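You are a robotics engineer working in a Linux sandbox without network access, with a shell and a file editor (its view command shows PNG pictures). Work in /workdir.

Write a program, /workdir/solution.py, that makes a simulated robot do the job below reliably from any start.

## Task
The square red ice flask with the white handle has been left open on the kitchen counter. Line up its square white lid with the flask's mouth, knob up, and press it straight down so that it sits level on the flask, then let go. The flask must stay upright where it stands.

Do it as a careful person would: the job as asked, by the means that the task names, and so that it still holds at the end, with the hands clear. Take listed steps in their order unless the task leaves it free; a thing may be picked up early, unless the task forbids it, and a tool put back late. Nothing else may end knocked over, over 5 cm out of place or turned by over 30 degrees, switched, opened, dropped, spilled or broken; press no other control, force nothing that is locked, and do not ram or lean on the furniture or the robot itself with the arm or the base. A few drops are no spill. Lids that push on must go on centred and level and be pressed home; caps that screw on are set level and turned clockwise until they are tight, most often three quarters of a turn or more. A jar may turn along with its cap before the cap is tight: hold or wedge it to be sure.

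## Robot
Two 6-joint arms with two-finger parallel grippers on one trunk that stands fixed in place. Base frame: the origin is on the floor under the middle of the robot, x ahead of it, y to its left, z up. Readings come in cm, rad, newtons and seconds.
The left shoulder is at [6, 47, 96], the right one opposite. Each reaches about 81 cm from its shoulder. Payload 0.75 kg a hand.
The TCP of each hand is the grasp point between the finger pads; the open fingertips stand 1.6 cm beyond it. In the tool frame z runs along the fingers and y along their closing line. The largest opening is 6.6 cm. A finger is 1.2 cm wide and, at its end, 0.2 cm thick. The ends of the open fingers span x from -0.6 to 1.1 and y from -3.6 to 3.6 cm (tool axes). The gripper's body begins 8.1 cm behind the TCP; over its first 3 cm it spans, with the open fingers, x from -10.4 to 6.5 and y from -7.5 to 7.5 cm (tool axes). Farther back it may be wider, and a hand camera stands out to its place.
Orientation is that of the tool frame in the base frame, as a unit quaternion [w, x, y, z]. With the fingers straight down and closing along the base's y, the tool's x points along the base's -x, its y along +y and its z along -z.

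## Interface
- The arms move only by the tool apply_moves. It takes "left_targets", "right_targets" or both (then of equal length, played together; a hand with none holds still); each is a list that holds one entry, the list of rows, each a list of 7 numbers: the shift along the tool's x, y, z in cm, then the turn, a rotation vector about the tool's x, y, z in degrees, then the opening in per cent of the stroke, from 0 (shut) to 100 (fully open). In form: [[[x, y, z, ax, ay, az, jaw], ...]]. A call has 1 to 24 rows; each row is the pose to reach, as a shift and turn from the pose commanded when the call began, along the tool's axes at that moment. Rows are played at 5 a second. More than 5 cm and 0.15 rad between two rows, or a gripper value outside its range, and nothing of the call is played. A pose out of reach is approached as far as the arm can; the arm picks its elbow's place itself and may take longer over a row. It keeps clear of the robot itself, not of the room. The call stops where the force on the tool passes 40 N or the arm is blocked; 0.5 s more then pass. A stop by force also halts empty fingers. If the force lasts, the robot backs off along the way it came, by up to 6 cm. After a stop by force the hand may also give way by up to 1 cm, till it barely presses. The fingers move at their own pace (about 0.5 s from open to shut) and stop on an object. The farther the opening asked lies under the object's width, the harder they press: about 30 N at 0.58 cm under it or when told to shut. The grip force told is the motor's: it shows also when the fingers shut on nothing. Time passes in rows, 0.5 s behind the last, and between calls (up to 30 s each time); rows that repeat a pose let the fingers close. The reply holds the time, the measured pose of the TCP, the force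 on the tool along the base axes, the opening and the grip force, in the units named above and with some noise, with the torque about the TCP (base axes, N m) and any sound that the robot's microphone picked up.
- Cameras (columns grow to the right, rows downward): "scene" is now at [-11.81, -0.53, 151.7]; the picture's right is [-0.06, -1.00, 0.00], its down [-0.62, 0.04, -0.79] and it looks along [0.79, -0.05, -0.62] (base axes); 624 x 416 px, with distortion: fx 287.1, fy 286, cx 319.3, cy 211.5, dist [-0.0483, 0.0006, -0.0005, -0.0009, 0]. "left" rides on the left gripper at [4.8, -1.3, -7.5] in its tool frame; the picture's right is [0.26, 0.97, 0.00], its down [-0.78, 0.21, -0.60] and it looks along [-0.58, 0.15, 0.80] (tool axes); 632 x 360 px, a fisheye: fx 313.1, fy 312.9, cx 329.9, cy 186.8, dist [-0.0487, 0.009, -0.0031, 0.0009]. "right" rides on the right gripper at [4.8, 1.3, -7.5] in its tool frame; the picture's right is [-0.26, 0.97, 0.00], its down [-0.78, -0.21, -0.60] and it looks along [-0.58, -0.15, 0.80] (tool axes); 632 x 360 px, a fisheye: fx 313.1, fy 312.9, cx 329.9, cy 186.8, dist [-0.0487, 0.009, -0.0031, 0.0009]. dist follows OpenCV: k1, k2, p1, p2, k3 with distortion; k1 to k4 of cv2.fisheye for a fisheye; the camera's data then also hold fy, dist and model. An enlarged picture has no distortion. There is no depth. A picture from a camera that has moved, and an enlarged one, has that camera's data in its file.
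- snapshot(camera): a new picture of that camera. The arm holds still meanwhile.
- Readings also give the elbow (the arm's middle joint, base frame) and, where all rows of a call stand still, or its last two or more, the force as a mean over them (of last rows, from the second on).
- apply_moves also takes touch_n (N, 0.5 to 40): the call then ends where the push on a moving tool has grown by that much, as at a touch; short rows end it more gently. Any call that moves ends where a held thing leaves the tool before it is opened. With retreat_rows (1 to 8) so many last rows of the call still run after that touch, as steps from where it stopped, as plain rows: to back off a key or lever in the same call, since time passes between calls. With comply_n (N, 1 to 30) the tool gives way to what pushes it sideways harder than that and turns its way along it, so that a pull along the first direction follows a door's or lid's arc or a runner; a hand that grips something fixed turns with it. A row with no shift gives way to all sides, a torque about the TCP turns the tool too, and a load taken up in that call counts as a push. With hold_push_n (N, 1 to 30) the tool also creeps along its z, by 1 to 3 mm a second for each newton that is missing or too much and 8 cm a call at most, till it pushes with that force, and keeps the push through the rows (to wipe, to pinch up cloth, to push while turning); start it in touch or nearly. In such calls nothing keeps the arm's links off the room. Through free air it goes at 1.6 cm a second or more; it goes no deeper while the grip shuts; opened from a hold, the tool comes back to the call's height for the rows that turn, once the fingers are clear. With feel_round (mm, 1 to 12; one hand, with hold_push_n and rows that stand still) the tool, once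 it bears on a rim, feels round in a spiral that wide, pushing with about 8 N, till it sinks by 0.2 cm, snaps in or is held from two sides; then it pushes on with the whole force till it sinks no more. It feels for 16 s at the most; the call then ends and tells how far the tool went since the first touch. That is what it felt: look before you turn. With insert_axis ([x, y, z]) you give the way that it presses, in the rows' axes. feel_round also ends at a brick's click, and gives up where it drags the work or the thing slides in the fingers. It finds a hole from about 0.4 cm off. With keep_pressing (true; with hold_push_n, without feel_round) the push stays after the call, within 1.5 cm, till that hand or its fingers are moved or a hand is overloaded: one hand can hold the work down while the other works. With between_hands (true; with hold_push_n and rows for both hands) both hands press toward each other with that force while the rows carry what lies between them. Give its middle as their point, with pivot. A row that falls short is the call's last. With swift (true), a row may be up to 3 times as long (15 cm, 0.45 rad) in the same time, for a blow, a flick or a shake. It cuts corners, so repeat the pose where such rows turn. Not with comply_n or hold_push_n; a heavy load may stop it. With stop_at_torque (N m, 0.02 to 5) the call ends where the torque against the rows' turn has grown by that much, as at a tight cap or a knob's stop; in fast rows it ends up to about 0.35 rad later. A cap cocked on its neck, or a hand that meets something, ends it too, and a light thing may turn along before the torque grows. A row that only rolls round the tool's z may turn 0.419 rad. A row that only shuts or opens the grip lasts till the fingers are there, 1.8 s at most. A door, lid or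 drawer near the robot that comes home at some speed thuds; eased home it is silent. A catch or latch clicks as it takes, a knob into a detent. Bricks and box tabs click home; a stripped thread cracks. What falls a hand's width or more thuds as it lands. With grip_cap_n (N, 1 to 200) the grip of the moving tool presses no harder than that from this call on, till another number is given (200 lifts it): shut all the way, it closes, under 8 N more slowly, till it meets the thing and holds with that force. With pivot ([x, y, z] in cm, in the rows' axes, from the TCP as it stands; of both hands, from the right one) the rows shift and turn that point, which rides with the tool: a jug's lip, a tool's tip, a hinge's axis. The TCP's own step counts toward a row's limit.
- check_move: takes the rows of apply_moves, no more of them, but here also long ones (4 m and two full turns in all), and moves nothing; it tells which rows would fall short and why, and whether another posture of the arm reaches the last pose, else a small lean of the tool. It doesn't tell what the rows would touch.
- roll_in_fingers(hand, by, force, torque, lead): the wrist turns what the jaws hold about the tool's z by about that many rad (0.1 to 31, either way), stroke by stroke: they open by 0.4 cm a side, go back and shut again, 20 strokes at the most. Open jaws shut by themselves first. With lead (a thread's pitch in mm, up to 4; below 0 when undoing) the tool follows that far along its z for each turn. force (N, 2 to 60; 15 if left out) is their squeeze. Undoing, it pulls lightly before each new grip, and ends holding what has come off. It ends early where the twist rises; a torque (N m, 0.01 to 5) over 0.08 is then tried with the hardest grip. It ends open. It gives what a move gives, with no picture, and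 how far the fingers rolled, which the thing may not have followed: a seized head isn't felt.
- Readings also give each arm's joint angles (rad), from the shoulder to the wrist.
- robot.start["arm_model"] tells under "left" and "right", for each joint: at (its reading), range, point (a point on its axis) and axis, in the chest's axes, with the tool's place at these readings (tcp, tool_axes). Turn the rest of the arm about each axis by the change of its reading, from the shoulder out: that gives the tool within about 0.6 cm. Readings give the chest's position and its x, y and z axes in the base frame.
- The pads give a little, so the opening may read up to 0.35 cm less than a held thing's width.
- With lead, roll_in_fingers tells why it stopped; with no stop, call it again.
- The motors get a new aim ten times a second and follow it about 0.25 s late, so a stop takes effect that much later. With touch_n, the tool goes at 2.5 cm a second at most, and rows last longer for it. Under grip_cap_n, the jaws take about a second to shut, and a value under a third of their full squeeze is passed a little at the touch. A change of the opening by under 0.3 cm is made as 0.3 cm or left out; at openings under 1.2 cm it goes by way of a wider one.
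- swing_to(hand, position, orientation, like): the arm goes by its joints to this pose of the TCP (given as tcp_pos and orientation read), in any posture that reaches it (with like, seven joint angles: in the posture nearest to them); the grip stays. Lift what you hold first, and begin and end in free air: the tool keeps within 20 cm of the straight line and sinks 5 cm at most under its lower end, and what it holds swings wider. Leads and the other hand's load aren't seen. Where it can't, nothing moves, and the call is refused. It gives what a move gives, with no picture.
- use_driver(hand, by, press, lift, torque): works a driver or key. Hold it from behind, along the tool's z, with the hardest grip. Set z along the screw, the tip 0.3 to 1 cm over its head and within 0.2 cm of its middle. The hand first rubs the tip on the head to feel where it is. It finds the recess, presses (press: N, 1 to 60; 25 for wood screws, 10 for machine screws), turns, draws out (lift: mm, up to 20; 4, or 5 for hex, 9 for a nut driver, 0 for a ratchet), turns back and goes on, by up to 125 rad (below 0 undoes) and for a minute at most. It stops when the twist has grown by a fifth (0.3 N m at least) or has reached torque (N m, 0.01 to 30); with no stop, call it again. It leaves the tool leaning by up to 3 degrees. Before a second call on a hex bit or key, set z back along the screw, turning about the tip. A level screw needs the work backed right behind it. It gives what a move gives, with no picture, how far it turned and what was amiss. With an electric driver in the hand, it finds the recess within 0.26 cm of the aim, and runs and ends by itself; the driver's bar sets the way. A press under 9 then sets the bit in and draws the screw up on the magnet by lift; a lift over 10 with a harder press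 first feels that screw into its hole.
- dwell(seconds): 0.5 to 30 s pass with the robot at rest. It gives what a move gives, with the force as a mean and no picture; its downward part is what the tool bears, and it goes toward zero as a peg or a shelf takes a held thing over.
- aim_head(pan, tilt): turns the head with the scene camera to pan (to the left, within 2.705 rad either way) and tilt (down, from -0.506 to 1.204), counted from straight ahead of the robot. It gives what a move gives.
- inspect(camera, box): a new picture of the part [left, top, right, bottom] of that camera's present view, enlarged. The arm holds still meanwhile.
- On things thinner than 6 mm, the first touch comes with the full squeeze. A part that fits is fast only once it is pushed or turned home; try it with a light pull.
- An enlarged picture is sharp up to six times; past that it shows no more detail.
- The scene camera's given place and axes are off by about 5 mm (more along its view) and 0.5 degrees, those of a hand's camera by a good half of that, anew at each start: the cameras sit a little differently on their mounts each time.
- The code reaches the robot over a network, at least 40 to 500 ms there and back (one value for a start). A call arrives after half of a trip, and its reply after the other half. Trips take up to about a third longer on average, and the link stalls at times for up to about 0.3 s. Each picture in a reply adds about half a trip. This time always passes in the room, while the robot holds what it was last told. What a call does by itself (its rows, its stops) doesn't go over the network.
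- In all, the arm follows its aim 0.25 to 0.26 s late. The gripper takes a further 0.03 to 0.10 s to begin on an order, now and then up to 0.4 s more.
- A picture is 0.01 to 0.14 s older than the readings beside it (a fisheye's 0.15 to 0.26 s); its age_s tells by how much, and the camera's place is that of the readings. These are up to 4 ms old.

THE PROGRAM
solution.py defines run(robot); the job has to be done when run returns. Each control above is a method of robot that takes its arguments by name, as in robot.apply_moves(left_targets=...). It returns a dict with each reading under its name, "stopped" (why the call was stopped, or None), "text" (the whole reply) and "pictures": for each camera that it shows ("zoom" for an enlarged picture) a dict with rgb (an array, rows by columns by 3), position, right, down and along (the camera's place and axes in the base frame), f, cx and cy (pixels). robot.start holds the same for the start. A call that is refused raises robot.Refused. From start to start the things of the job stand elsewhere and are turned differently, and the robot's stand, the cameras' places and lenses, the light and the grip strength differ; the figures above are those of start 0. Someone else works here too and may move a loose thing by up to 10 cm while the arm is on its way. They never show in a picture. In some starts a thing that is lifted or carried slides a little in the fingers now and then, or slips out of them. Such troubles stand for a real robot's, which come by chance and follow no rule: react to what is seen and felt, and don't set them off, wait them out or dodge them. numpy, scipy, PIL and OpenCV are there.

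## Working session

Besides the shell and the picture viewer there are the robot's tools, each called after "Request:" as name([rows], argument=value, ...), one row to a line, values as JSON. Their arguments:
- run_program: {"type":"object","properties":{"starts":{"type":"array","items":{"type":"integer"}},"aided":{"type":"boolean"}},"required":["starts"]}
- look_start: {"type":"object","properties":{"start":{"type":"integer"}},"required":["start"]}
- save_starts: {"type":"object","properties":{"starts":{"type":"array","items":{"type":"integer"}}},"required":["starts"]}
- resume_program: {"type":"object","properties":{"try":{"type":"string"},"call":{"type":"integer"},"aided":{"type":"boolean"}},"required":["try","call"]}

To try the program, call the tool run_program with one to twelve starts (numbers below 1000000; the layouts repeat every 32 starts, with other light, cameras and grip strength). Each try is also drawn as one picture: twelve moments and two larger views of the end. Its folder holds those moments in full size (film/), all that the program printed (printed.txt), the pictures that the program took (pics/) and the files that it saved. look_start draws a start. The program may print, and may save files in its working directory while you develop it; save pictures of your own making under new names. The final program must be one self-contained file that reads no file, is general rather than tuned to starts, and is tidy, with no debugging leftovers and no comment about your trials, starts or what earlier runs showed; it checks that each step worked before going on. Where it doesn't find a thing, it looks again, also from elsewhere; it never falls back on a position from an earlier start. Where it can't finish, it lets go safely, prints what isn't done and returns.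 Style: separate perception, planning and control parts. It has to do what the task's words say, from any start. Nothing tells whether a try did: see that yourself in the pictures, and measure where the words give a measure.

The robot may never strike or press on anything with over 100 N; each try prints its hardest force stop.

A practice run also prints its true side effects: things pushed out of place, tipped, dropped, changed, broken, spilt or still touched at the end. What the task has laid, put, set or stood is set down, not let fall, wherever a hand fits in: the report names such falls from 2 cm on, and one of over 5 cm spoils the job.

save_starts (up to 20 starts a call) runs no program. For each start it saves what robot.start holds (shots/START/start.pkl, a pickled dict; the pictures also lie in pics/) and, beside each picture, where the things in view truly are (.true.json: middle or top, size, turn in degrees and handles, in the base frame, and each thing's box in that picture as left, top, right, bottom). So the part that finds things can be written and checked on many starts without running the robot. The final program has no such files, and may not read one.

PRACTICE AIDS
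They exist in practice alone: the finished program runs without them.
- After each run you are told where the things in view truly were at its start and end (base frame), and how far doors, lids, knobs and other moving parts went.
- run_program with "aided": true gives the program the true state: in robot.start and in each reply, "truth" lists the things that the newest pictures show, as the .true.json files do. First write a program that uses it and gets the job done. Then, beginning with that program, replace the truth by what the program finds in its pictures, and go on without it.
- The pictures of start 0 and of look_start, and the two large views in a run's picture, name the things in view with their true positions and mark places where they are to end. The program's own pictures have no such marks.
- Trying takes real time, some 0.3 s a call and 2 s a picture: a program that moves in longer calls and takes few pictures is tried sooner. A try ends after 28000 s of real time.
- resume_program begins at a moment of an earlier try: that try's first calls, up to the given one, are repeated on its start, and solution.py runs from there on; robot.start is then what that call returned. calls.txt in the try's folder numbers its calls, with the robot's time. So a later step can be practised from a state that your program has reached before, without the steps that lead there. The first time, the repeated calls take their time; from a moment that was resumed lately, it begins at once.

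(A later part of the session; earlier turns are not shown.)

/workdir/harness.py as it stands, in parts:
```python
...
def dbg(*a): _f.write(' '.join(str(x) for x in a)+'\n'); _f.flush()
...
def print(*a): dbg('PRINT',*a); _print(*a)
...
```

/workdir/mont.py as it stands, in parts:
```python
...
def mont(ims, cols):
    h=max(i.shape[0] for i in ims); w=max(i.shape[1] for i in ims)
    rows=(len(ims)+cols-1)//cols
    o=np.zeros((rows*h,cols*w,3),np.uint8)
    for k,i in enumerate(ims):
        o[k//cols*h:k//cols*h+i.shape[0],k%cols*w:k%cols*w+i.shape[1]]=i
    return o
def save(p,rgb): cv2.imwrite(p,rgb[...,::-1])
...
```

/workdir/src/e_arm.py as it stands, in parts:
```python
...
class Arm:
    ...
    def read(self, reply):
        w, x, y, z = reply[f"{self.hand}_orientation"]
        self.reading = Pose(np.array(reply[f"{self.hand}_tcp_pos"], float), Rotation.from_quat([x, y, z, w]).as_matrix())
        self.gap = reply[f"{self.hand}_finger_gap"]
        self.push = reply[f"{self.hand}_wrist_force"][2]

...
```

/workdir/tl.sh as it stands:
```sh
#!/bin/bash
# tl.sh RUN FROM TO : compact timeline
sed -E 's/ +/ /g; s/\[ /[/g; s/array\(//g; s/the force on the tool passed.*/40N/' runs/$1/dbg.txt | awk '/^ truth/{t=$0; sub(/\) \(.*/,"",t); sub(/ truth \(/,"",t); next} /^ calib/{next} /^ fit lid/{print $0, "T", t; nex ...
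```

Request:
run_program(starts=[6,15,16,18,19,21,23,24,25,26,27,28], aided=true)

```text
start 6: the program ran to its end; ended at 92 s after 51 calls; force stops 0; side effects: none; picture: runs/016_start6/film.png
truly, at the start (base frame, cm): ice flask lid middle [55.9, 0.7, 87.2], turned 79.0 degrees; ice flask middle [58.6, -21.9, 92.5], turned 43.0 degrees
truly, at the end (base frame, cm): ice flask lid middle [58.8, -22.0, 102.3], turned 43.0 degrees; ice flask middle [58.6, -21.9, 92.5], turned 43.0 degrees; peanut bowl middle [67.0, -72.0, 87.6], turned 0.0 degrees
truly, parts that move: spoon drawer slides from 0 (shut) to 360 (open) mm: 0 at the start, 0 to 0 on the way, 0 at the end; chopstick drawer slides from 0 (shut) to 360 (open) mm: 0 at the start, 0 to 0 on the way, 0 at the end; rice dispenser lever slides from 0 (shut) to 30 (open) mm: -0 at the start, -0 to -0 on the way, -0 at the end; blender dial turns from 0 (shut) to 120 (open) degrees: 0 at the start, 0 to 0 on the way, 0 at the end
The lid is pressed onto the flask.

start 15: the program ran to its end; ended at 143 s after 90 calls; force stops 0; side effects: none; picture: runs/016_start15/film.png
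truly, at the start (base frame, cm): ice flask lid middle [59.5, 9.5, 87.2], turned -100.0 degrees; ice flask middle [58.3, -15.6, 92.5], turned 134.0 degrees
truly, at the end (base frame, cm): ice flask lid middle [58.5, -15.3, 102.3], turned -136.0 degrees; ice flask middle [58.3, -15.6, 92.5], turned 134.0 degrees; peanut bowl middle [67.0, -67.0, 87.6], turned 0.0 degrees
truly, parts that move: rice dispenser lever slides from 0 (shut) to 30 (open) mm: -0 at the start, -0 to -0 on the way, -0 at the end; spoon drawer slides from 0 (shut) to 360 (open) mm: 0 at the start, 0 to 0 on the way, 0 at the end; chopstick drawer slides from 0 (shut) to 360 (open) mm: 0 at the start, 0 to 0 on the way, 0 at the end; unlock button slides from 0 (shut) to 3 (open) mm: -0 at the start, -0 to -0 on the way, -0 at the end; dispense button slides from 0 (shut) to 3 (open) mm: -0 at the start, -0 to -0 on the way, -0 at the end; reboil button slides from 0 (shut) to 3 (open) mm: -0 at the start, -0 to -0 on the way, -0 at the end; blender dial turns from 0 (shut) to 120 (open) degrees: 0 at the start, 0 to 0 on the way, 0 at the end
Starting afresh: the lid isn't where it was.
The lid is pressed onto the flask.

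start 16: the program ran to its end; ended at 169 s after 103 calls; force stops 0; side effects: none; picture: runs/016_start16/film.png
truly, at the start (base frame, cm): ice flask lid middle [61.0, 9.3, 87.2], turned 83.0 degrees; ice flask middle [58.8, -17.3, 92.5], turned -114.0 degrees
truly, at the end (base frame, cm): ice flask lid middle [58.3, -17.0, 102.3], turned 66.0 degrees; ice flask middle [58.8, -17.3, 92.5], turned -114.0 degrees; peanut bowl middle [67.0, -67.0, 87.6], turned 0.0 degrees
truly, parts that move: rice dispenser lever slides from 0 (shut) to 30 (open) mm: -0 at the start, -0 to -0 on the way, -0 at the end; chopstick drawer slides from 0 (shut) to 360 (open) mm: 0 at the start, 0 to 0 on the way, 0 at the end; spoon drawer slides from 0 (shut) to 360 (open) mm: 0 at the start, 0 to 0 on the way, 0 at the end; unlock button slides from 0 (shut) to 3 (open) mm: -0 at the start, -0 to -0 on the way, -0 at the end; dispense button slides from 0 (shut) to 3 (open) mm: -0 at the start, -0 to -0 on the way, -0 at the end; cook button slides from 0 (shut) to 3 (open) mm: -0 at the start, -0 to -0 on the way, -0 at the end; reboil button slides from 0 (shut) to 3 (open) mm: -0 at the start, -0 to -0 on the way, -0 at the end; blender dial turns from 0 (shut) to 120 (open) degrees: 0 at the start, 0 to 0 on the way, 0 at the end
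Starting afresh: the lid isn't where it was.
The lid is pressed onto the flask.

start 18: the program ran to its end; ended at 142 s after 84 calls; force stops 0; side effects: none; picture: runs/016_start18/film.png
truly, at the start (base frame, cm): ice flask lid middle [63.8, 20.3, 87.2], turned -87.0 degrees; ice flask middle [60.1, -4.9, 92.5], turned 147.0 degrees
truly, at the end (base frame, cm): ice flask lid middle [60.3, -4.5, 102.3], turned -124.0 degrees; ice flask middle [60.1, -4.9, 92.5], turned 147.0 degrees; peanut bowl middle [67.0, -62.0, 87.6], turned 0.0 degrees
truly, parts that move: rice dispenser lever slides from 0 (shut) to 30 (open) mm: -0 at the start, -0 to -0 on the way, -0 at the end; chopstick drawer slides from 0 (shut) to 360 (open) mm: 0 at the start, 0 to 0 on the way, 0 at the end; spoon drawer slides from 0 (shut) to 360 (open) mm: 0 at the start, 0 to 0 on the way, 0 at the end; unlock button slides from 0 (shut) to 3 (open) mm: -0 at the start, -0 to -0 on the way, -0 at the end; dispense button slides from 0 (shut) to 3 (open) mm: -0 at the start, -0 to -0 on the way, -0 at the end; reboil button slides from 0 (shut) to 3 (open) mm: -0 at the start, -0 to -0 on the way, -0 at the end; blender dial turns from 0 (shut) to 120 (open) degrees: 0 at the start, 0 to 0 on the way, 0 at the end
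The lid is pressed onto the flask.

start 19: the program ran to its end; ended at 220 s after 127 calls; force stops 0; side effects: none; picture: runs/016_start19/film.png
truly, at the start (base frame, cm): ice flask lid middle [62.0, 4.3, 87.2], turned -110.0 degrees; ice flask middle [56.7, -21.0, 92.5], turned 74.0 degrees
truly, at the end (base frame, cm): ice flask lid middle [57.1, -21.1, 102.3], turned -106.0 degrees; ice flask middle [56.7, -21.0, 92.5], turned 74.0 degrees; peanut bowl middle [67.0, -67.0, 87.6], turned 0.0 degrees
truly, parts that move: rice dispenser lever slides from 0 (shut) to 30 (open) mm: -0 at the start, -0 to -0 on the way, -0 at the end; spoon drawer slides from 0 (shut) to 360 (open) mm: 0 at the start, 0 to 0 on the way, 0 at the end; chopstick drawer slides from 0 (shut) to 360 (open) mm: 0 at the start, 0 to 0 on the way, 0 at the end; unlock button slides from 0 (shut) to 3 (open) mm: -0 at the start, -0 to -0 on the way, -0 at the end; dispense button slides from 0 (shut) to 3 (open) mm: -0 at the start, -0 to -0 on the way, -0 at the end; reboil button slides from 0 (shut) to 3 (open) mm: -0 at the start, -0 to -0 on the way, -0 at the end; blender dial turns from 0 (shut) to 120 (open) degrees: 0 at the start, 0 to 0 on the way, 0 at the end
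Starting afresh: the lid isn't where it was.
The lid is pressed onto the flask.

start 21: the program ran to its end; ended at 115 s after 81 calls; force stops 0; side effects: none; picture: runs/016_start21/film.png
truly, at the start (base frame, cm): ice flask lid middle [62.0, 13.5, 87.2], turned -37.0 degrees; ice flask middle [62.4, -7.6, 92.5], turned 85.0 degrees
truly, at the end (base frame, cm): ice flask lid middle [62.8, -7.4, 102.3], turned -95.0 degrees; ice flask middle [62.4, -7.6, 92.5], turned 86.0 degrees; peanut bowl middle [67.0, -62.0, 87.6], turned 0.0 degrees
truly, parts that move: rice dispenser lever slides from 0 (shut) to 30 (open) mm: -0 at the start, -0 to -0 on the way, -0 at the end; spoon drawer slides from 0 (shut) to 360 (open) mm: 0 at the start, 0 to 0 on the way, 0 at the end; chopstick drawer slides from 0 (shut) to 360 (open) mm: 0 at the start, 0 to 0 on the way, 0 at the end; unlock button slides from 0 (shut) to 3 (open) mm: -0 at the start, -0 to -0 on the way, -0 at the end; dispense button slides from 0 (shut) to 3 (open) mm: -0 at the start, -0 to -0 on the way, -0 at the end; reboil button slides from 0 (shut) to 3 (open) mm: -0 at the start, -0 to -0 on the way, -0 at the end; blender dial turns from 0 (shut) to 120 (open) degrees: 0 at the start, 0 to 0 on the way, 0 at the end; blender paddle turns from 0 (shut) to 360 (open) degrees: 0 at the start, 0 to 0 on the way, 0 at the end
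The lid is pressed onto the flask.

start 23: the program ran to its end; ended at 227 s after 154 calls; force stops 0; side effects: none; picture: runs/016_start23/film.png
truly, at the start (base frame, cm): ice flask lid middle [57.3, 23.3, 87.2], turned -95.0 degrees; ice flask middle [64.2, -15.0, 92.5], turned 52.0 degrees
truly, at the end (base frame, cm): ice flask lid middle [64.4, -15.1, 102.3], turned -127.0 degrees; ice flask middle [64.2, -15.0, 92.5], turned 52.0 degrees; peanut bowl middle [67.0, -67.0, 87.6], turned 0.0 degrees
truly, parts that move: rice dispenser lever slides from 0 (shut) to 30 (open) mm: -0 at the start, -0 to -0 on the way, -0 at the end; chopstick drawer slides from 0 (shut) to 360 (open) mm: 0 at the start, 0 to 0 on the way, 0 at the end; spoon drawer slides from 0 (shut) to 360 (open) mm: 0 at the start, 0 to 0 on the way, 0 at the end; cook button slides from 0 (shut) to 3 (open) mm: -0 at the start, -0 to -0 on the way, -0 at the end; unlock button slides from 0 (shut) to 3 (open) mm: -0 at the start, -0 to -0 on the way, -0 at the end; dispense button slides from 0 (shut) to 3 (open) mm: -0 at the start, -0 to -0 on the way, -0 at the end; reboil button slides from 0 (shut) to 3 (open) mm: -0 at the start, -0 to -0 on the way, -0 at the end; blender dial turns from 0 (shut) to 120 (open) degrees: 0 at the start, 0 to 0 on the way, 0 at the end
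Starting afresh: the lid has slipped out of the fingers.
Starting afresh: the lid isn't where it was.
The lid is pressed onto the flask.

start 24: the program ran to its end; ended at 246 s after 125 calls; force stops 0; side effects: none; picture: runs/016_start24/film.png
truly, at the start (base frame, cm): ice flask lid middle [57.5, 22.6, 87.2], turned -153.0 degrees; ice flask middle [62.0, -8.7, 92.5], turned -173.0 degrees
truly, at the end (base frame, cm): ice flask lid middle [61.9, -8.4, 102.3], turned -172.0 degrees; ice flask middle [62.0, -8.7, 92.5], turned -173.0 degrees; peanut bowl middle [67.0, -62.0, 87.6], turned 0.0 degrees
truly, parts that move: rice dispenser lever slides from 0 (shut) to 30 (open) mm: -0 at the start, -0 to -0 on the way, -0 at the end; chopstick drawer slides from 0 (shut) to 360 (open) mm: 0 at the start, 0 to 0 on the way, 0 at the end; spoon drawer slides from 0 (shut) to 360 (open) mm: 0 at the start, 0 to 0 on the way, 0 at the end; unlock button slides from 0 (shut) to 3 (open) mm: -0 at the start, -0 to -0 on the way, -0 at the end; dispense button slides from 0 (shut) to 3 (open) mm: -0 at the start, -0 to -0 on the way, -0 at the end; reboil button slides from 0 (shut) to 3 (open) mm: -0 at the start, -0 to -0 on the way, -0 at the end; blender dial turns from 0 (shut) to 120 (open) degrees: 0 at the start, 0 to 0 on the way, 0 at the end; blender paddle turns from 0 (shut) to 360 (open) degrees: 0 at the start, 0 to 0 on the way, 0 at the end
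Starting afresh: the lid isn't where it was.
The lid is pressed onto the flask.

start 25: the program ran to its end; ended at 133 s after 90 calls; force stops 0; side effects: none; picture: runs/016_start25/film.png
truly, at the start (base frame, cm): ice flask lid middle [61.6, 20.0, 87.2], turned -107.0 degrees; ice flask middle [63.0, -7.6, 92.5], turned -162.0 degrees
truly, at the end (base frame, cm): ice flask lid middle [63.0, -7.2, 102.3], turned -72.0 degrees; ice flask middle [63.1, -7.6, 92.5], turned -162.0 degrees; peanut bowl middle [67.0, -62.0, 87.6], turned 0.0 degrees
truly, parts that move: rice dispenser lever slides from 0 (shut) to 30 (open) mm: -0 at the start, -0 to -0 on the way, -0 at the end; chopstick drawer slides from 0 (shut) to 360 (open) mm: 0 at the start, 0 to 0 on the way, 0 at the end; spoon drawer slides from 0 (shut) to 360 (open) mm: 0 at the start, 0 to 0 on the way, 0 at the end; unlock button slides from 0 (shut) to 3 (open) mm: -0 at the start, -0 to -0 on the way, -0 at the end; dispense button slides from 0 (shut) to 3 (open) mm: -0 at the start, -0 to -0 on the way, -0 at the end; reboil button slides from 0 (shut) to 3 (open) mm: -0 at the start, -0 to -0 on the way, -0 at the end; blender dial turns from 0 (shut) to 120 (open) degrees: 0 at the start, 0 to 0 on the way, 0 at the end; blender paddle turns from 0 (shut) to 360 (open) degrees: 0 at the start, 0 to 0 on the way, 0 at the end
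The lid is pressed onto the flask.

start 26: the program ran to its end; ended at 145 s after 86 calls; force stops 0; side effects: none; picture: runs/016_start26/film.png
truly, at the start (base frame, cm): ice flask lid middle [58.6, 31.4, 87.2], turned -168.0 degrees; ice flask middle [59.0, -12.8, 92.5], turned -38.0 degrees
truly, at the end (base frame, cm): ice flask lid middle [58.9, -13.3, 102.3], turned 142.0 degrees; ice flask middle [59.0, -12.8, 92.5], turned -38.0 degrees; peanut bowl middle [67.0, -62.0, 87.6], turned 0.0 degrees
truly, parts that move: rice dispenser lever slides from 0 (shut) to 30 (open) mm: -0 at the start, -0 to -0 on the way, -0 at the end; chopstick drawer slides from 0 (shut) to 360 (open) mm: 0 at the start, 0 to 0 on the way, 0 at the end; cook button slides from 0 (shut) to 3 (open) mm: -0 at the start, -0 to -0 on the way, -0 at the end; spoon drawer slides from 0 (shut) to 360 (open) mm: 0 at the start, 0 to 0 on the way, 0 at the end; blender dial turns from 0 (shut) to 120 (open) degrees: 0 at the start, 0 to 0 on the way, 0 at the end
The lid is pressed onto the flask.

start 27: the program ran to its end; ended at 131 s after 89 calls; force stops 1, the hardest at 40 N; side effects: none; picture: runs/016_start27/film.png
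truly, at the start (base frame, cm): ice flask lid middle [56.0, 12.9, 87.2], turned 109.0 degrees; ice flask middle [62.1, -8.2, 92.5], turned 82.0 degrees
truly, at the end (base frame, cm): ice flask lid middle [62.6, -8.0, 102.3], turned 82.0 degrees; ice flask middle [62.1, -8.2, 92.5], turned 82.0 degrees; peanut bowl middle [67.0, -67.0, 87.6], turned 0.0 degrees
truly, parts that move: chopstick drawer slides from 0 (shut) to 360 (open) mm: 0 at the start, 0 to 0 on the way, 0 at the end; spoon drawer slides from 0 (shut) to 360 (open) mm: 0 at the start, 0 to 0 on the way, 0 at the end; rice dispenser lever slides from 0 (shut) to 30 (open) mm: -0 at the start, -0 to -0 on the way, -0 at the end; unlock button slides from 0 (shut) to 3 (open) mm: -0 at the start, -0 to -0 on the way, -0 at the end; dispense button slides from 0 (shut) to 3 (open) mm: -0 at the start, -0 to -0 on the way, -0 at the end; reboil button slides from 0 (shut) to 3 (open) mm: -0 at the start, -0 to -0 on the way, -0 at the end; blender dial turns from 0 (shut) to 120 (open) degrees: 0 at the start, 0 to 0 on the way, 0 at the end
Starting afresh: the lid has slipped out of the fingers.
The lid is pressed onto the flask.

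start 28: the program ran to its end; ended at 135 s after 92 calls; force stops 0; side effects: none; picture: runs/016_start28/film.png
truly, at the start (base frame, cm): ice flask lid middle [64.3, 11.3, 87.2], turned 88.0 degrees; ice flask middle [63.8, -15.5, 92.5], turned 123.0 degrees
truly, at the end (base frame, cm): ice flask lid middle [64.1, -15.4, 102.3], turned 33.0 degrees; ice flask middle [63.8, -15.5, 92.5], turned 123.0 degrees; peanut bowl middle [67.0, -67.0, 87.6], turned 0.0 degrees
truly, parts that move: rice dispenser lever slides from 0 (shut) to 30 (open) mm: -0 at the start, -0 to -0 on the way, -0 at the end; unlock button slides from 0 (shut) to 3 (open) mm: -0 at the start, -0 to -0 on the way, -0 at the end; chopstick drawer slides from 0 (shut) to 360 (open) mm: 0 at the start, 0 to 0 on the way, 0 at the end; spoon drawer slides from 0 (shut) to 360 (open) mm: 0 at the start, 0 to 0 on the way, 0 at the end; dispense button slides from 0 (shut) to 3 (open) mm: -0 at the start, -0 to -0 on the way, -0 at the end; reboil button slides from 0 (shut) to 3 (open) mm: -0 at the start, -0 to -0 on the way, -0 at the end; blender dial turns from 0 (shut) to 120 (open) degrees: 0 at the start, 0 to 0 on the way, 0 at the end
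Starting afresh: the lid isn't where it was.
The lid is pressed onto the flask.
```

```bash
cd /workdir && python3 rep.py 016 | cut -c1-290; for s in 23 27; do echo == $s; ./tl.sh 016_start$s 1 400 | grep -B7 -A12 -m1 'slipped' | cut -c1-160; done
```

```text
016_start15 true 0.09 0 t0 flaskmove 0.0 seen [' [0.03 0.22 0.79]'] | sup hand 0.95 held 0.91 lying 0.89 flask 0.95 | ['left -13 40c', 'left -16 40c', 'right 33 40C'] press ['25.0', '34.3'] stops 0 [" the lid isn't where it was."] t 141.0 calls 90
016_start16 true 0.19 0 t0 flaskmove 0.0 seen [' [0.14 0.61 0.33]'] | sup hand 0.96 held 0.93 lying 0.90 flask 0.95 | ['left -25 40c', 'left -58 40c', 'right 23 31C'] press ['29.7'] stops 0 [" the lid isn't where it was."] t 166.4 calls 103
016_start18 true 0.07 -1 t0 flaskmove 0.0 seen [' [0.08 0.6  0.3 ]'] | sup hand 0.87 held 0.86 lying 0.93 flask 0.94 | ['left 2 31R', 'right 35 28C'] press ['30.0'] stops 0 [] t 139.9 calls 84
016_start19 true 0.02 0 t0 flaskmove 0.0 seen [' [0.09 0.26 0.53]'] | sup hand 0.90 held 0.80 lying 0.92 flask 0.92 | ['left -24 35c', 'right 31 35C', 'left -31 28c', 'right 12 35C'] press ['23.1', '33.4'] stops 0 [" the lid isn't where it was."] t 218.9 calls 127
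016_start21 true 0.23 -1 t0 flaskmove 0.0 seen [' [0.21 0.23 0.29]'] | sup hand 0.97 held 0.94 lying 0.91 flask 0.93 | ['left -16 45c', 'right 36 28C'] press ['29.7'] stops 0 [] t 113.6 calls 81
016_start23 true 0.19 1 t0 flaskmove 0.0 seen [' [0.07 0.51 0.08]'] | sup hand 0.92 held 0.94 lying 0.86 flask 0.92 | ['left 8 40c', 'right 35 35C', 'right 34 35C', 'left -25 28c', 'right 31 35C'] press ['25.4', '29.9'] stops 1 [' the lid has slipped out of ', " the lid isn't where it was.
016_start24 true 0.11 1 t0 flaskmove 0.0 seen [' [0.12 0.2  0.35]'] | sup hand 0.95 held 0.94 lying 0.87 flask 0.97 | ['left -4 40c', 'right 27 25C', 'left -58 40c', 'right 27 25C'] press ['25.3', '31.4'] stops 0 [" the lid isn't where it was."] t 242.1 calls 125
016_start25 true 0.03 0 t0 flaskmove 0.1 seen [' [0.15 0.15 0.41]'] | sup hand 0.96 held 0.79 lying 0.88 flask 0.97 | ['left -48 45c', 'right 23 25C'] press ['31.0'] stops 0 [] t 131.5 calls 90
016_start26 true 0.24 0 t0 flaskmove 0.0 seen [' [0.27 0.06 0.04]'] | sup hand 0.92 held 0.93 lying 0.87 flask 0.97 | ['left 14 40c', 'right 38 31C'] press ['21.4', '33.1'] stops 0 [] t 142.6 calls 86
016_start27 true 0.28 0 t0 flaskmove 0.0 seen [' [0.31 0.11 0.76]'] | sup hand 0.91 held 0.95 lying 0.98 flask 0.91 | ['left -8 40c', 'right 37 35C'] press ['27.5', '22.8', '4.2!'] stops 2 [' the lid has slipped out of '] t 130.1 calls 89
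016_start28 true 0.12 0 t0 flaskmove 0.0 seen [' [0.09 0.21 0.52]'] | sup hand 0.62 held 0.85 lying 0.91 flask 0.97 | ['left -17 40c', 'left 13 40c', 'right 30 35C'] press [] stops 0 [" the lid isn't where it was."] t 133.6 calls 92
016_start6 true 0.21 0 t0 flaskmove 0.0 seen [' [0.22 0.55 0.12]'] | sup hand 0.96 held 1.00 lying 0.84 flask 0.96 | ['right 30 35C'] press ['26.9', '30.7'] stops 0 [] t 88.7 calls 51
== 23
 bear 4.0 #48 t70 r p[56.38 3.32 89.48] wr 56.6 F[-10.8, -14.6, 9.5] gap 6.59 True
 bear -2.0 #49 t72 r p[56.33 3.36 89.48] wr 56.6 F[-11.2, -14.0, 3.1] gap 6.59 True
 grip 0.0 #50 t74 r p[56.4 3.35 89.52] wr 56.6 F[-4.3, -6.0, 2.5] gap 2.66
 move #51 t75 r p[56.36 3.21 91.21] wr 56.9 F[-2.6, -1.8, -9.6] gap 2.66 miss [-0.02 -0.07 -1.31] [-0.7 0.7 -0.1]
 fit lid pic 51 sup 1.00 vis 31 [56.58 3.15 87.17] yaw 48.7 tilt 1.0 d [0.05 -0.09 0. ] T [57.4, 3.8, 86.7]), -131.0, 1
 fit flask pic 52 sup 0.93 vis 39 [63.64 -15.9 85.38] yaw 52.2 tilt 0.1 d [0.03 -0.01 -0.01]
 !! call 54 apply_moves stopped in row 5 (right hand): the held thing left the tool; the commanded pose is now the measured one []
 raised in move Setback('the lid has slipped out of the fingers')
PRINT Starting afresh: the lid has slipped out of the fingers.
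 bear -4.0 #55 t79 r p[56.65 2.57 97.75] wr 56.5 F[-2.6, -4.0, 0.2] gap 0.00 True
 grip 52.0 #56 t81 r p[56.56 2.63 97.66] wr 56.5 F[1.9, 4.8, 2.0] gap 3.40
 move #57 t82 r p[56.51 2.55 98.27] wr 56.7 F[-0.7, -0.9, -9.5] gap 3.40 miss [-0.05 -0.08 -1.19] [-0.5 0.8 -0.1]
 grip 100.0 #58 t84 r p[56.52 2.56 98.54] wr 56.8 F[-1.0, -4.6, -8.7] gap 6.59
 move #59 t85 r p[54.83 1.43 100.43] wr 55.5 F[19.6, 24.9, -0.8] gap 6.59 miss [-0.04 -0. -0.31] [-0.6 0.1 0.1]
 move #60 t86 r p[50.75 -1.29 104.76] wr 56.0 F[-0.9, -1.5, -10.2] gap 6.59 miss [-0.03 0.08 0.17] [0.7 -0.2 0.3]
 move #61 t88 r p[45.79 -5.02 107.03] wr 52.0 F[16.6, 18.7, 5.3] gap 6.59 miss [-0.04 -0.26 -0.09] [-0.7 0.2 -0.1]
 move #62 t93 r p[37.85 -49.42 112.62] wr 40.0 F[1.7, 0.9, -9.5] gap 6.59 miss [-0.15 -0.05 0.62] [0. -1.1 -0.3]
 fit lid pic 64 sup 0.99 vis 53 [56.84 2.87 85.47] yaw 45.2 tilt 0.2 d [-0.16 -0.13 0.47] T [57.7, 3.5, 85. ]), -134.0, 0
 fit flask pic 65 sup 0.96 vis 76 [63.61 -15.89 85.39] yaw 52.1 tilt 0.1 d [-0.22 -0.38 -0. ]
SURVEY edge 49.5 flask [63.61 -15.89 85.39] yaw 52.1 tilt 0.1 lid [56.84 2.87 85.47] yaw 45.2 tilt 0.2 misfit [19.96 6.89 0.18]
== 27
 fit lid pic 16 sup 1.00 vis 21 [55.22 14.06 86.29] yaw 18.9 tilt 0.6 d [0.24 0.39 0.15] T [56. , 13.3, 87.6]), 109.0, 0
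 fit flask pic 17 sup 0.96 vis 76 [61.75 -7.38 83.6 ] yaw 82.3 tilt 0.4 d [0.01 0. 0. ]
 move #19 t33 l p[53.34 11.95 90.63] wr 48.0 F[12.4, -12.5, -6.9] gap 2.66 miss [-0.01 0.28 -0.13] [0.5 0.2 0.6]
 move #20 t34 l p[51.77 9.6 90.68] wr 47.4 F[13.2, -14.6, -6.6] gap 2.71 miss [-0.01 0.02 -0.01] [-0.4 -0.1 0.2]
 fit lid pic 20 sup 1.00 vis 28 [51.75 9.38 84.14] yaw 8.0 tilt 2.3 d [-0.19 -0.09 -2.26] T [52.7, 8.4, 85.5]), 98.0, 4
 fit flask pic 21 sup 0.96 vis 76 [61.75 -7.38 83.6 ] yaw 82.4 tilt 0.4 d [0.01 0. -0. ]
 !! call 23 apply_moves stopped in row 1 (left hand): the held thing left the tool; the commanded pose is now the measured one []
 raised in move Setback('the lid has slipped out of the fingers')
PRINT Starting afresh: the lid has slipped out of the fingers.
 bear -4.0 #24 t38 l p[51.52 9.22 88.55] wr 47.3 F[-1.4, 1.5, 1.6] gap 0.00 True
 grip 52.0 #25 t40 l p[51.45 9.2 88.43] wr 47.4 F[-4.6, 4.5, 0.8] gap 3.41
 move #26 t41 l p[51.51 9.21 89.85] wr 47.7 F[0.1, -0.2, -8.2] gap 3.41 miss [0.06 0.01 -0.38] [0.2 -0. -0.2]
 grip 100.0 #27 t43 l p[51.55 9.27 89.97] wr 47.7 F[2.3, 0.9, -7.4] gap 6.60
 move #28 t44 l p[49.71 9.87 92.06] wr 46.6 F[12.5, -10.8, -4.3] gap 6.60 miss [0.06 -0.01 -0.11] [0.2 0.2 -0.3]
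 move #29 t46 l p[44.84 11.43 96.13] wr 44.7 F[11.0, -11.6, -2.2] gap 6.60 miss [-0.06 0.02 0.14] [-0.7 -0.1 0.5]
 move #30 t48 l p[39.1 13.42 107.31] wr 45.9 F[1.6, -0.3, -8.7] gap 6.60 miss [-0.09 0.18 0.2 ] [-0.2 -0. -0.2]
 move #31 t53 l p[37.85 49.28 112.17] wr 43.5 F[-9.5, -2.5, -10.2] gap 6.60 miss [-0.15 -0.05 0.17] [0.8 -0.2 0.2]
 fit lid pic 33 sup 1.00 vis 53 [51.98 9.14 83.8 ] yaw 7.9 tilt 0.8 d [1.98 0.14 -1.2 ] T [52.9, 8.3, 85. ]), 98.0, 0
 fit flask pic 34 sup 0.96 vis 76 [61.74 -7.38 83.6 ] yaw 82.4 tilt 0.4 d [0.53 -0.19 -0. ]
SURVEY edge 48.0 flask [61.74 -7.38 83.6 ] yaw 82.4 tilt 0.4 lid [51.98 9.14 83.8 ] yaw 7.9 tilt 0.8 misfit [19.27 15.51 0.75]
```

View /workdir/runs/016_start23/film.png

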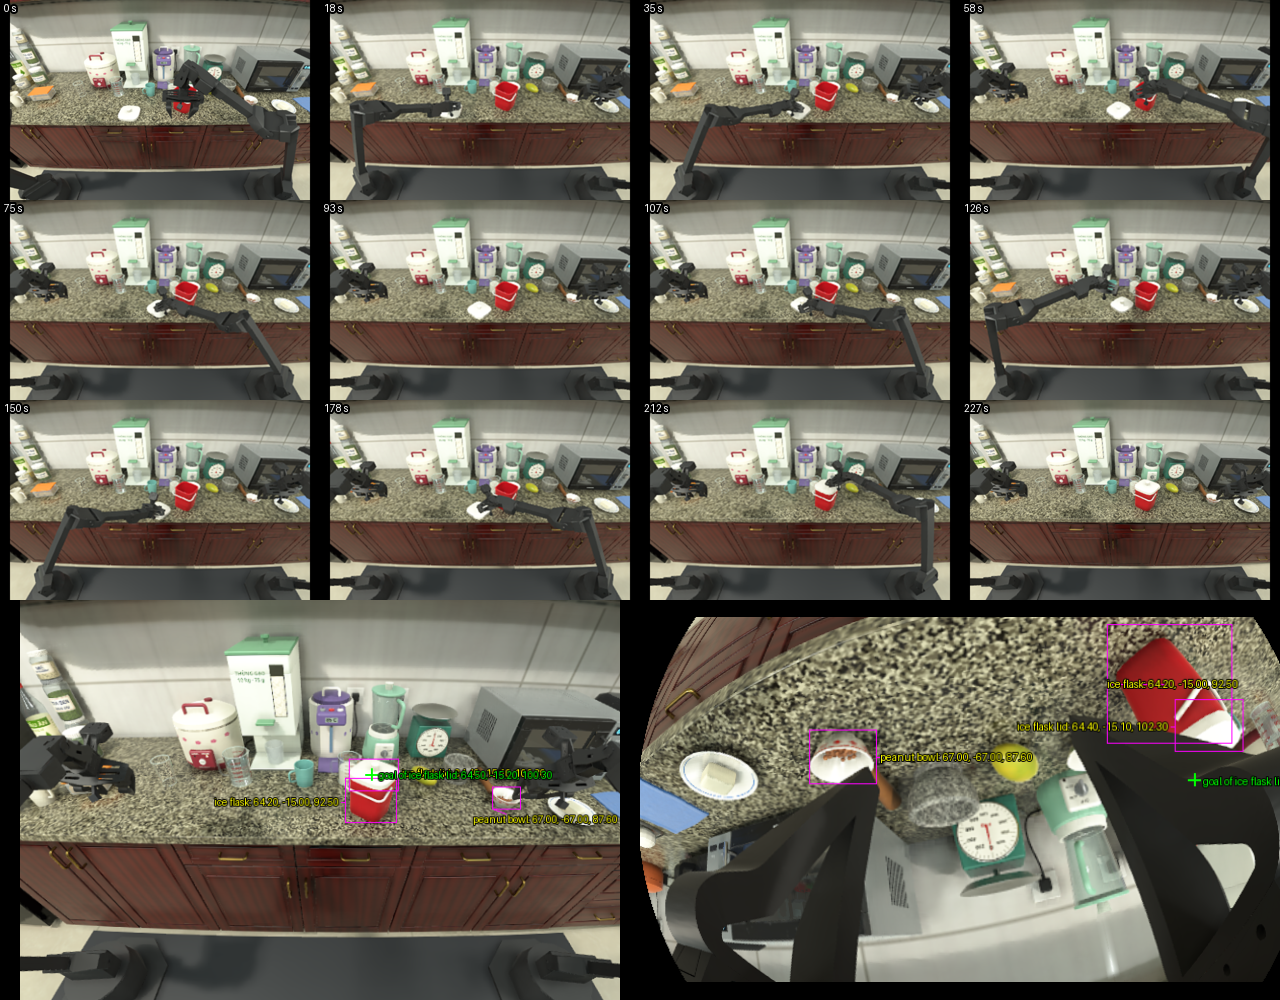

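```bash
cd /workdir && ls runs/005_start6/pics | grep -v json | tail -22 | tr '\n' ' '; python3 - <<'EOF'
from mont import *
import glob,cv2
f=sorted(glob.glob('runs/005_start6/pics/049*.png')); print(f)
ims=[cv2.imread(x)[...,::-1] for x in f[:1]]
g=sorted(glob.glob('runs/016_start19/pics/*zoom*.png'))
ims+= [cv2.imread(x)[...,::-1] for x in (g[1],g[-2],g[-1])]
save('view/a.png',mont([np.ascontiguousarray(i) for i in ims],2))
EOF
```

```text
000_left.png 000_right.png 000_scene.png 005_scene.png 006_zoom.png 007_zoom.png 031_right.png 035_zoom.png 036_right.png 038_zoom.png 040_right.png 042_zoom.png 045_zoom.png 047_left.png 049_zoom.png ['runs/005_start6/pics/049_zoom.png']
```

View /workdir/view/a.png

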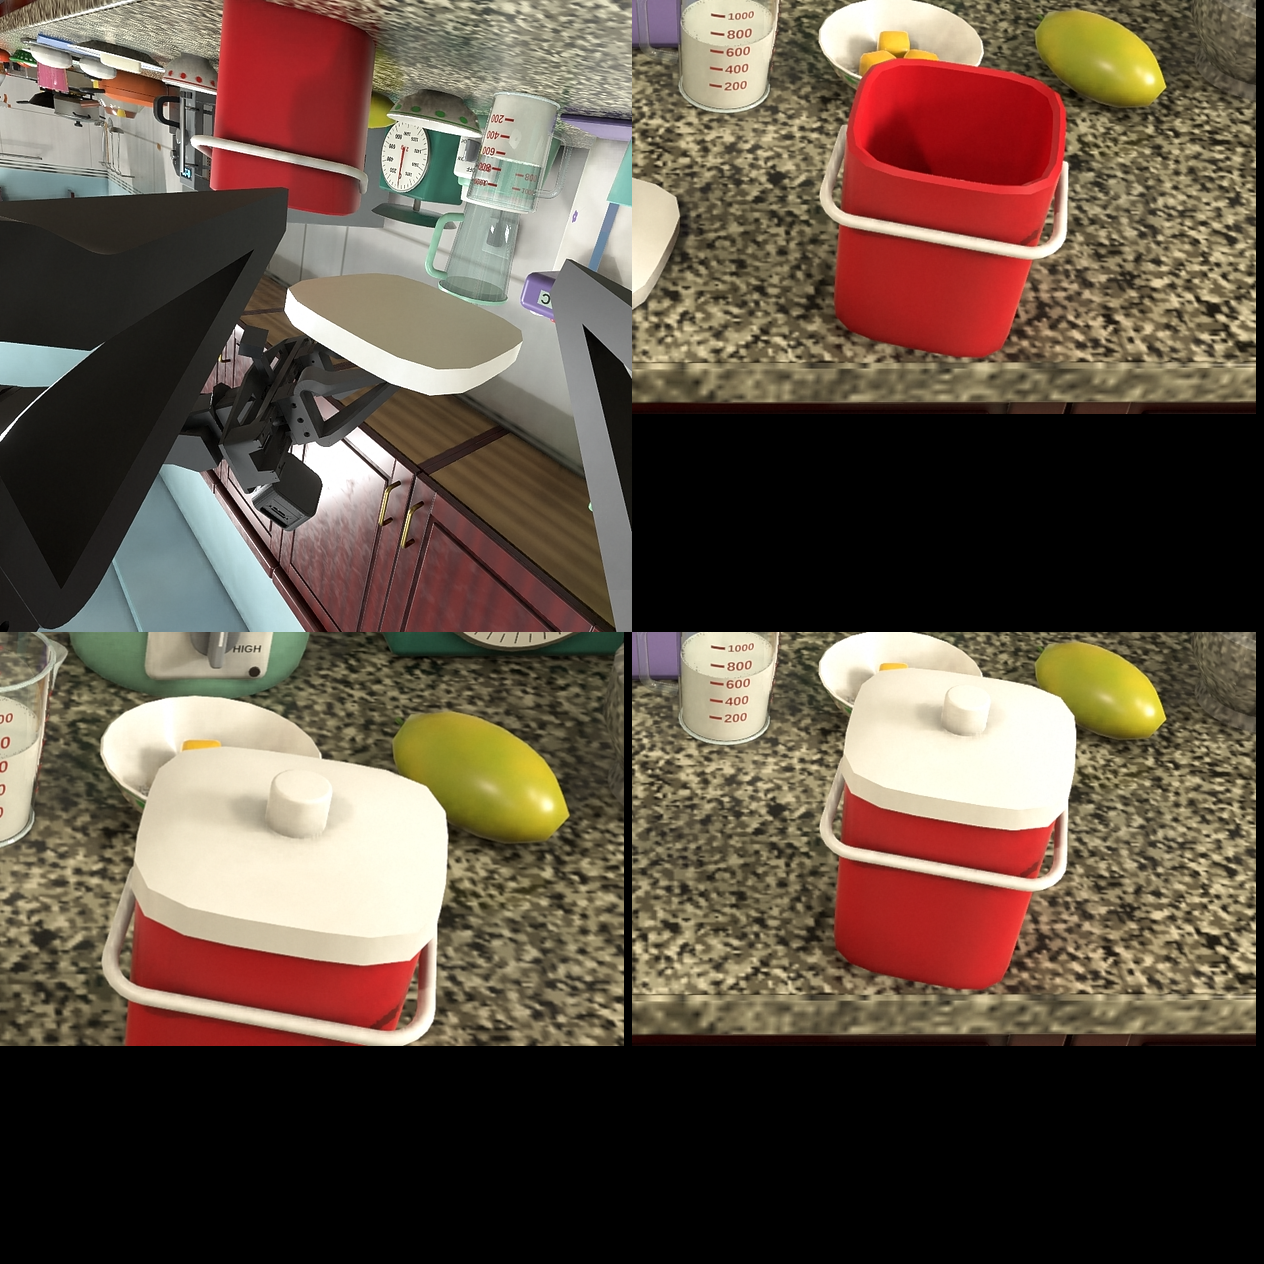

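```bash
cd /workdir && for s in 27 28; do echo == $s; ./tl.sh 016_start$s 1 400 | grep -B3 -A11 -m1 'bear 12' | cut -c1-170; done; grep -h -E 'bear (12|[123][0-9]\.)' runs/016_*/dbg.txt | sed -E 's/ +bear ([0-9.]+).*wr ([0-9.]+) F\[(.*)\] gap.*/\1:\3/; s/ //g' | tr '\n' ' ' | sed 's/12.0:/\n12.0:/g' | cut -c1-200
```

```text
== 27
 bear 4.0 #71 t104 r p[61.78 -7.58 102.55] wr 56.6 F[-14.9, -11.2, 2.1] gap 2.64 True
 bear 4.0 #72 t106 r p[61.85 -7.54 102.55] wr 56.6 F[-0.1, 3.5, 13.0] gap 2.64 True
 fit lid pic 72 sup 0.99 vis 32 [61.86 -7.39 98.62] yaw -8.0 tilt 0.7 d [-0.05 -0.01 0.01] T [62.5, -8.2, 100. ]), 82.0, 0
 bear 12.0 #74 t108 r p[61.91 -7.57 102.52] wr 56.6 F[-1.8, 0.4, 19.5] gap 2.64 True
 bear 20.0 #75 t110 r p[61.99 -7.56 102.48] wr 56.5 F[-6.1, -1.7, 27.5] gap 2.64 True
 bear 22.5 #76 t112 r p[62.04 -7.52 102.47] wr 56.6 F[-20.4, -16.9, 22.8] gap 2.64 True
 !! call 77 apply_moves stopped in row 6 (right hand): 40N
 bear 29.7 #77 t114 r p[62.03 -7.41 102.52] wr 56.5 F[9.3, 8.1, 4.2] gap 2.64 False
 bear -4.0 #78 t115 r p[62.03 -7.42 102.51] wr 56.5 F[-2.5, -1.4, 1.9] gap 2.64 True
 grip 52.0 #79 t117 r p[62.04 -7.43 102.53] wr 56.5 F[-1.0, -0.6, 0.7] gap 3.46
 move #80 t118 r p[62.05 -7.46 104.33] wr 57.2 F[-16.0, -13.8, -7.0] gap 3.46 miss [0.01 -0.03 0. ] [0. -0.1 -0. ]
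 grip 100.0 #81 t120 r p[62.06 -7.46 104.37] wr 57.1 F[-9.3, -8.3, -3.3] gap 6.60
 move #82 t121 r p[60.37 -8.25 105.96] wr 56.3 F[20.8, 17.1, 3.6] gap 6.60 miss [0.17 -0.05 -0.61] [-0. 0.8 -0.2]
 move #83 t123 r p[55.57 -10.1 110.81] wr 57.2 F[1.0, 0.0, -7.6] gap 6.60 miss [-0.02 -0.05 0.4 ] [0.1 -0.6 0.2]
 move #84 t124 r p[49.92 -12.3 112.57] wr 53.9 F[14.9, 13.6, 7.6] gap 6.60 miss [-0.1 -0.03 0.16] [-0.3 0.3 0.1]
== 28
 move #76 t112 r p[64.34 -15.33 103.94] wr 57.0 F[24.0, 14.4, 5.9] gap 2.37 miss [-0.05 -0.16 -0.1 ] [-0.1 0.7 -0.4]
 bear 4.0 #77 t114 r p[64.35 -15.32 103.9 ] wr 57.0 F[-2.8, -1.9, 7.4] gap 2.37 True
 fit lid pic 77 sup 0.85 vis 35 [64.45 -15.12 99.58] yaw -57.0 tilt 0.5 d [0.04 0.08 -0. ] T [64. , -15.4, 100. ]), 33.0, 0
 bear 12.0 #79 t116 r p[64.43 -15.3 103.84] wr 56.9 F[13.1, 9.6, 25.5] gap 2.37 True
 bear 16.5 #80 t118 r p[64.47 -15.3 103.85] wr 56.8 F[8.4, 6.7, 28.1] gap 2.37 True
 bear -4.0 #81 t120 r p[64.46 -15.24 103.82] wr 56.8 F[-0.7, -0.2, -0.1] gap 2.37 True
 grip 52.0 #82 t122 r p[64.43 -15.26 103.79] wr 56.8 F[5.4, 3.2, 1.3] gap 3.45
 move #83 t123 r p[64.4 -15.31 104.72] wr 57.2 F[-18.7, -13.0, -8.0] gap 3.45 miss [-0.03 -0.05 -0.87] [-0.3 0.3 0.3]
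 grip 100.0 #84 t124 r p[64.36 -15.32 105.18] wr 57.3 F[-21.6, -13.3, -7.4] gap 6.55
 move #85 t126 r p[62.39 -15.86 107.02] wr 56.5 F[23.1, 14.8, 5.2] gap 6.55 miss [-0.03 -0.07 -0.36] [-0.3 0.4 0. ]
 move #86 t127 r p[57.57 -16.88 111.11] wr 57.7 F[0.1, -0.3, -8.4] gap 6.55 miss [-0.02 0.08 -0.11] [-0.1 -0.1 -0.2]
 move #87 t129 r p[51.6 -18.41 113.36] wr 54.3 F[18.1, 13.7, 10.0] gap 6.55 miss [-0.16 -0.04 0.14] [-0.3 0.2 0.2]
 move #88 t133 r p[37.81 -49.17 112.58] wr 42.1 F[12.7, 0.2, 5.5] gap 6.55 miss [-0.19 0.17 0.58] [0.1 -1.4 -0. ]
 fit lid pic 90 sup 0.91 vis 53 [64.48 -15.1 99.58] yaw 33.2 tilt 0.5 d [1.48 0.9 -0.42] T [64.1, -15.4, 100. ]), 33.0, 0
 fit flask pic 91 sup 0.97 vis 47 [64.53 -14.91 84.54] yaw 33.4 tilt 0.6 d [0.74 -0.23 0. ]

12.0:4.0,4.9,20.5 20.0:-0.6,0.8,25.0 25.0:3.9,7.1,34.3 
12.0:3.0,4.0,16.3 20.0:10.8,10.2,29.7 
12.0:8.1,4.1,21.2 20.0:6.2,2.1,30.0 
12.0:2.5,2.1,15.6 20.0:0.6,3.1,23.1 26.9:4.5,7.6,33.4 
12.0:9.3,10.0,22.0 20.0:5.8,7.0,29.7 
12.0:-3.0,-4.0,17.5 20.0:-3.7,-3.3,25.4 24.6:-2.4,-1.5,29.9 
12.0:9.3,10.3,21.6 20.0:-0.6,-0.7,25.3 24.7:3.7,6.9,31.4 
12.0:-3.2,-1.0,16.7 20.0:8.1,8.3,31.0 
12.0:-1.4,-0.2,14.6 20.0:-3.5,-4.7,21.4 28.0:0.9,4.2,33.1 
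12.0:-1.8,0.4,19.5 20.0:-6.1,-1.7,27.5 22.5:-20.4,-16.9,22.8 29.7:9.3,8.1,4.2 
12.0:13.1,9.6,25.5 16.5:8.4,6.7,28.1 
12.0:-3.5,-3.8,15.8 20.0:1.2,0.9,26.9 23.1:2.3,4.2,30.7 
```

```bash
cd /workdir && ./tl.sh 016_start28 1 400 | sed -n '/PLAN right/,/bear 12/p' | cut -c1-150; for d in runs/016_*; do echo -n "$(grep -oE 'gap 2\.[0-9]+' $d/dbg.txt | sort | head -1 | cut -c5-) "; done
```

```text
PLAN right head 30 pitch 35 turn -16 goal [64.49 -15.05 99.53] yaw -56.5 tilt 0.0 closes True cost 0.5
 move #58 t88 r p[45.61 -4.38 107.23] wr 51.5 F[-10.3, -14.8, -6.7] gap 6.60 miss [0.07 0.02 0.12] [-0. -0.3 -0. ]
 move #59 t90 r p[50.57 -1.51 94.84] wr 51.9 F[-12.7, -14.6, -0.2] gap 6.60 miss [-0.17 -0.1 0.03] [-0.2 -0.1 0.2]
 fit lid pic 59 sup 1.00 vis 33 [57.37 1.14 83.63] yaw -40.9 tilt 3.7 d [0.38 -1.06 -1.08] T [56.7, 1.8, 85. ]), 49.0, 0
 move #61 t93 r p[55. 1.2 90.84] wr 54.1 F[-14.0, -15.4, 4.7] gap 6.60 miss [-0.04 0.12 -0.13] [0.2 0.1 0.1]
 fit lid pic 61 sup 0.98 vis 38 [57.43 1.58 84.38] yaw -41.0 tilt 3.4 d [0.05 0.1 0.58] T [56.7, 1.8, 85. ]), 49.0, 0
 move #63 t95 r p[56.81 2.07 89.14] wr 55.7 F[-15.3, -17.5, 3.5] gap 6.60 miss [0.03 -0.01 -0.03] [0.2 -0.1 -0.2]
 bear 4.0 #64 t96 r p[56.93 2.02 89.01] wr 55.7 F[9.9, 13.2, 9.6] gap 6.60 True
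 bear -2.0 #65 t98 r p[56.95 2. 89.02] wr 55.7 F[-3.2, -6.0, 2.6] gap 6.60 True
 grip 0.0 #66 t100 r p[56.9 2.03 89.02] wr 55.7 F[-2.8, -3.5, 2.0] gap 2.60
 move #67 t101 r p[56.72 1.95 90.73] wr 55.9 F[-0.8, -0.8, -9.7] gap 2.60 miss [-0.06 -0.13 -1.04] [-0.4 0.5 -0.3]
 fit lid pic 67 sup 1.00 vis 28 [56.81 1.89 86.53] yaw -40.4 tilt 0.3 d [0.1 -0.18 0.11] T [56.5, 1.5, 86.8]), 49.0, 1
 fit flask pic 68 sup 0.97 vis 46 [64.51 -14.91 84.53] yaw 33.6 tilt 0.6 d [-0.02 0. -0. ]
 move #70 t105 r p[56.54 2.05 106.25] wr 56.8 F[2.2, 1.0, -7.6] gap 2.53 miss [-0.21 -0.01 -0.3 ] [-0.7 0.2 0.3]
 move #71 t108 r p[64.27 -15.11 106.27] wr 56.2 F[-21.5, -14.8, -8.7] gap 2.37 miss [0.02 0. -0.33] [-0.1 0.5 0.2]
 fit lid pic 71 sup 0.93 vis 36 [63.97 -15.2 101.68] yaw -56.1 tilt 2.7 d [-0.34 -0.22 -0.28] T [63.5, -15.5, 102.1]), 34.0, 3
 move #73 t110 r p[64.36 -15.23 104.89] wr 57.3 F[-24.5, -15.6, -9.1] gap 2.37 miss [-0.04 -0.05 -0.25] [-0.3 0.1 0.1]
 fit lid pic 73 sup 0.90 vis 36 [64.48 -15.11 100.61] yaw -56.2 tilt 0.3 d [0.04 0.02 0.02] T [64.1 , -15.3 , 101.05]), 34.0, 1
 fit flask pic 74 sup 0.97 vis 49 [64.52 -14.91 84.53] yaw 33.4 tilt 0.6 d [-0.02 0. 0. ]
 move #76 t112 r p[64.34 -15.33 103.94] wr 57.0 F[24.0, 14.4, 5.9] gap 2.37 miss [-0.05 -0.16 -0.1 ] [-0.1 0.7 -0.4]
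 bear 4.0 #77 t114 r p[64.35 -15.32 103.9 ] wr 57.0 F[-2.8, -1.9, 7.4] gap 2.37 True
 fit lid pic 77 sup 0.85 vis 35 [64.45 -15.12 99.58] yaw -57.0 tilt 0.5 d [0.04 0.08 -0. ] T [64. , -15.4, 100. ]), 33.0, 0
 bear 12.0 #79 t116 r p[64.43 -15.3 103.84] wr 56.9 F[13.1, 9.6, 25.5] gap 2.37 True
2.66 2.52 2.38 2.58 2.65 2.63 2.49 2.59 2.56 2.64 2.37 2.65 
```

```bash
cd /workdir && cat > tm.py <<'EOF'
import sys,re,glob,numpy as np
np.set_printoptions(precision=1,suppress=True)
for d in sorted(sum((glob.glob(f'runs/{a}*') for a in sys.argv[1:]),[])):
    L=open(d+'/dbg.txt').read().split('\n'); S=[]; why=None
    for l in L:
        if l.startswith('PRINT Starting'): why=l[23:50]
        if l.startswith('SURVEY'):
            g=[np.array(x.split(),float) for x in re.findall(r'\[([^\]]*)\]',l)]; e=float(l.split()[2])
            if why and S and 'where' in why: print(d[5:],why[:9],'edge',e,'flask',g[0][:2],'lid',S[-1][1],'->',g[1],'d',(g[1]-S[-1][1])[:2],'%.1f'%np.linalg.norm((g[1]-S[-1][1])[:2]),'reach l/r',np.array([np.hypot(g[1][0]-6,g[1][1]-s) for s in (47,-47)]))
            S.append(g); why=None
EOF
python3 tm.py 012 013 015 016
```

```text
013_start17 the lid i edge 50.3 flask [62.5 -2.2] lid [64.6 17.7 84.8] -> [70.  24.1 84.7] d [5.4 6.4] 8.4 reach l/r [68.  95.7]
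013_start22 the lid i edge 55.3 flask [ 69.8 -14. ] lid [60.8  3.5 85.7] -> [68.3  5.3 85.7] d [7.5 1.8] 7.7 reach l/r [74.9 81.3]
013_start8 the lid i edge 55.1 flask [62.  -9.5] lid [61.  13.4 85.1] -> [66.5 19.2 85.1] d [5.5 5.8] 8.0 reach l/r [66.6 89.7]
015_start0 the lid i edge 55.5 flask [ 66.8 -15.1] lid [62.6 13.6 85.1] -> [67.   9.5 85.1] d [ 4.4 -4.1] 6.0 reach l/r [71.6 83.1]
015_start6 the lid i edge 49.4 flask [ 58.6 -21.7] lid [55.6  1.3 84.7] -> [63.4 -2.8 84.8] d [ 7.8 -4.1] 8.8 reach l/r [76.  72.4]
016_start15 the lid i edge 48.5 flask [ 58.1 -15.1] lid [59.1  9.7 83.8] -> [66.1 11.8 83.6] d [7.  2.1] 7.3 reach l/r [69.7 84.1]
016_start16 the lid i edge 50.0 flask [ 58.6 -18.2] lid [61.4  8.2 84.7] -> [59.7 13.9 84.6] d [-1.7  5.7] 6.0 reach l/r [63.1 81.2]
016_start19 the lid i edge 48.9 flask [ 56.1 -21.5] lid [55.8  3.5 84.8] -> [62.6 -2.5 84.8] d [ 6.8 -6. ] 9.1 reach l/r [75.2 72. ]
016_start23 the lid i edge 49.5 flask [ 63.6 -15.9] lid [56.8  2.9 85.5] -> [62.4  1.  85.4] d [ 5.6 -1.9] 5.9 reach l/r [72.8 74.1]
016_start24 the lid i edge 50.7 flask [62.1 -8.8] lid [54.7  8.1 85.7] -> [61.1  7.  85.6] d [ 6.4 -1.1] 6.5 reach l/r [68.1 77.1]
016_start28 the lid i edge 50.0 flask [ 64.5 -14.9] lid [64.7 11.7 84.7] -> [58.6 12.6 84.8] d [-6.1  0.8] 6.1 reach l/r [62.8 79.4]
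```

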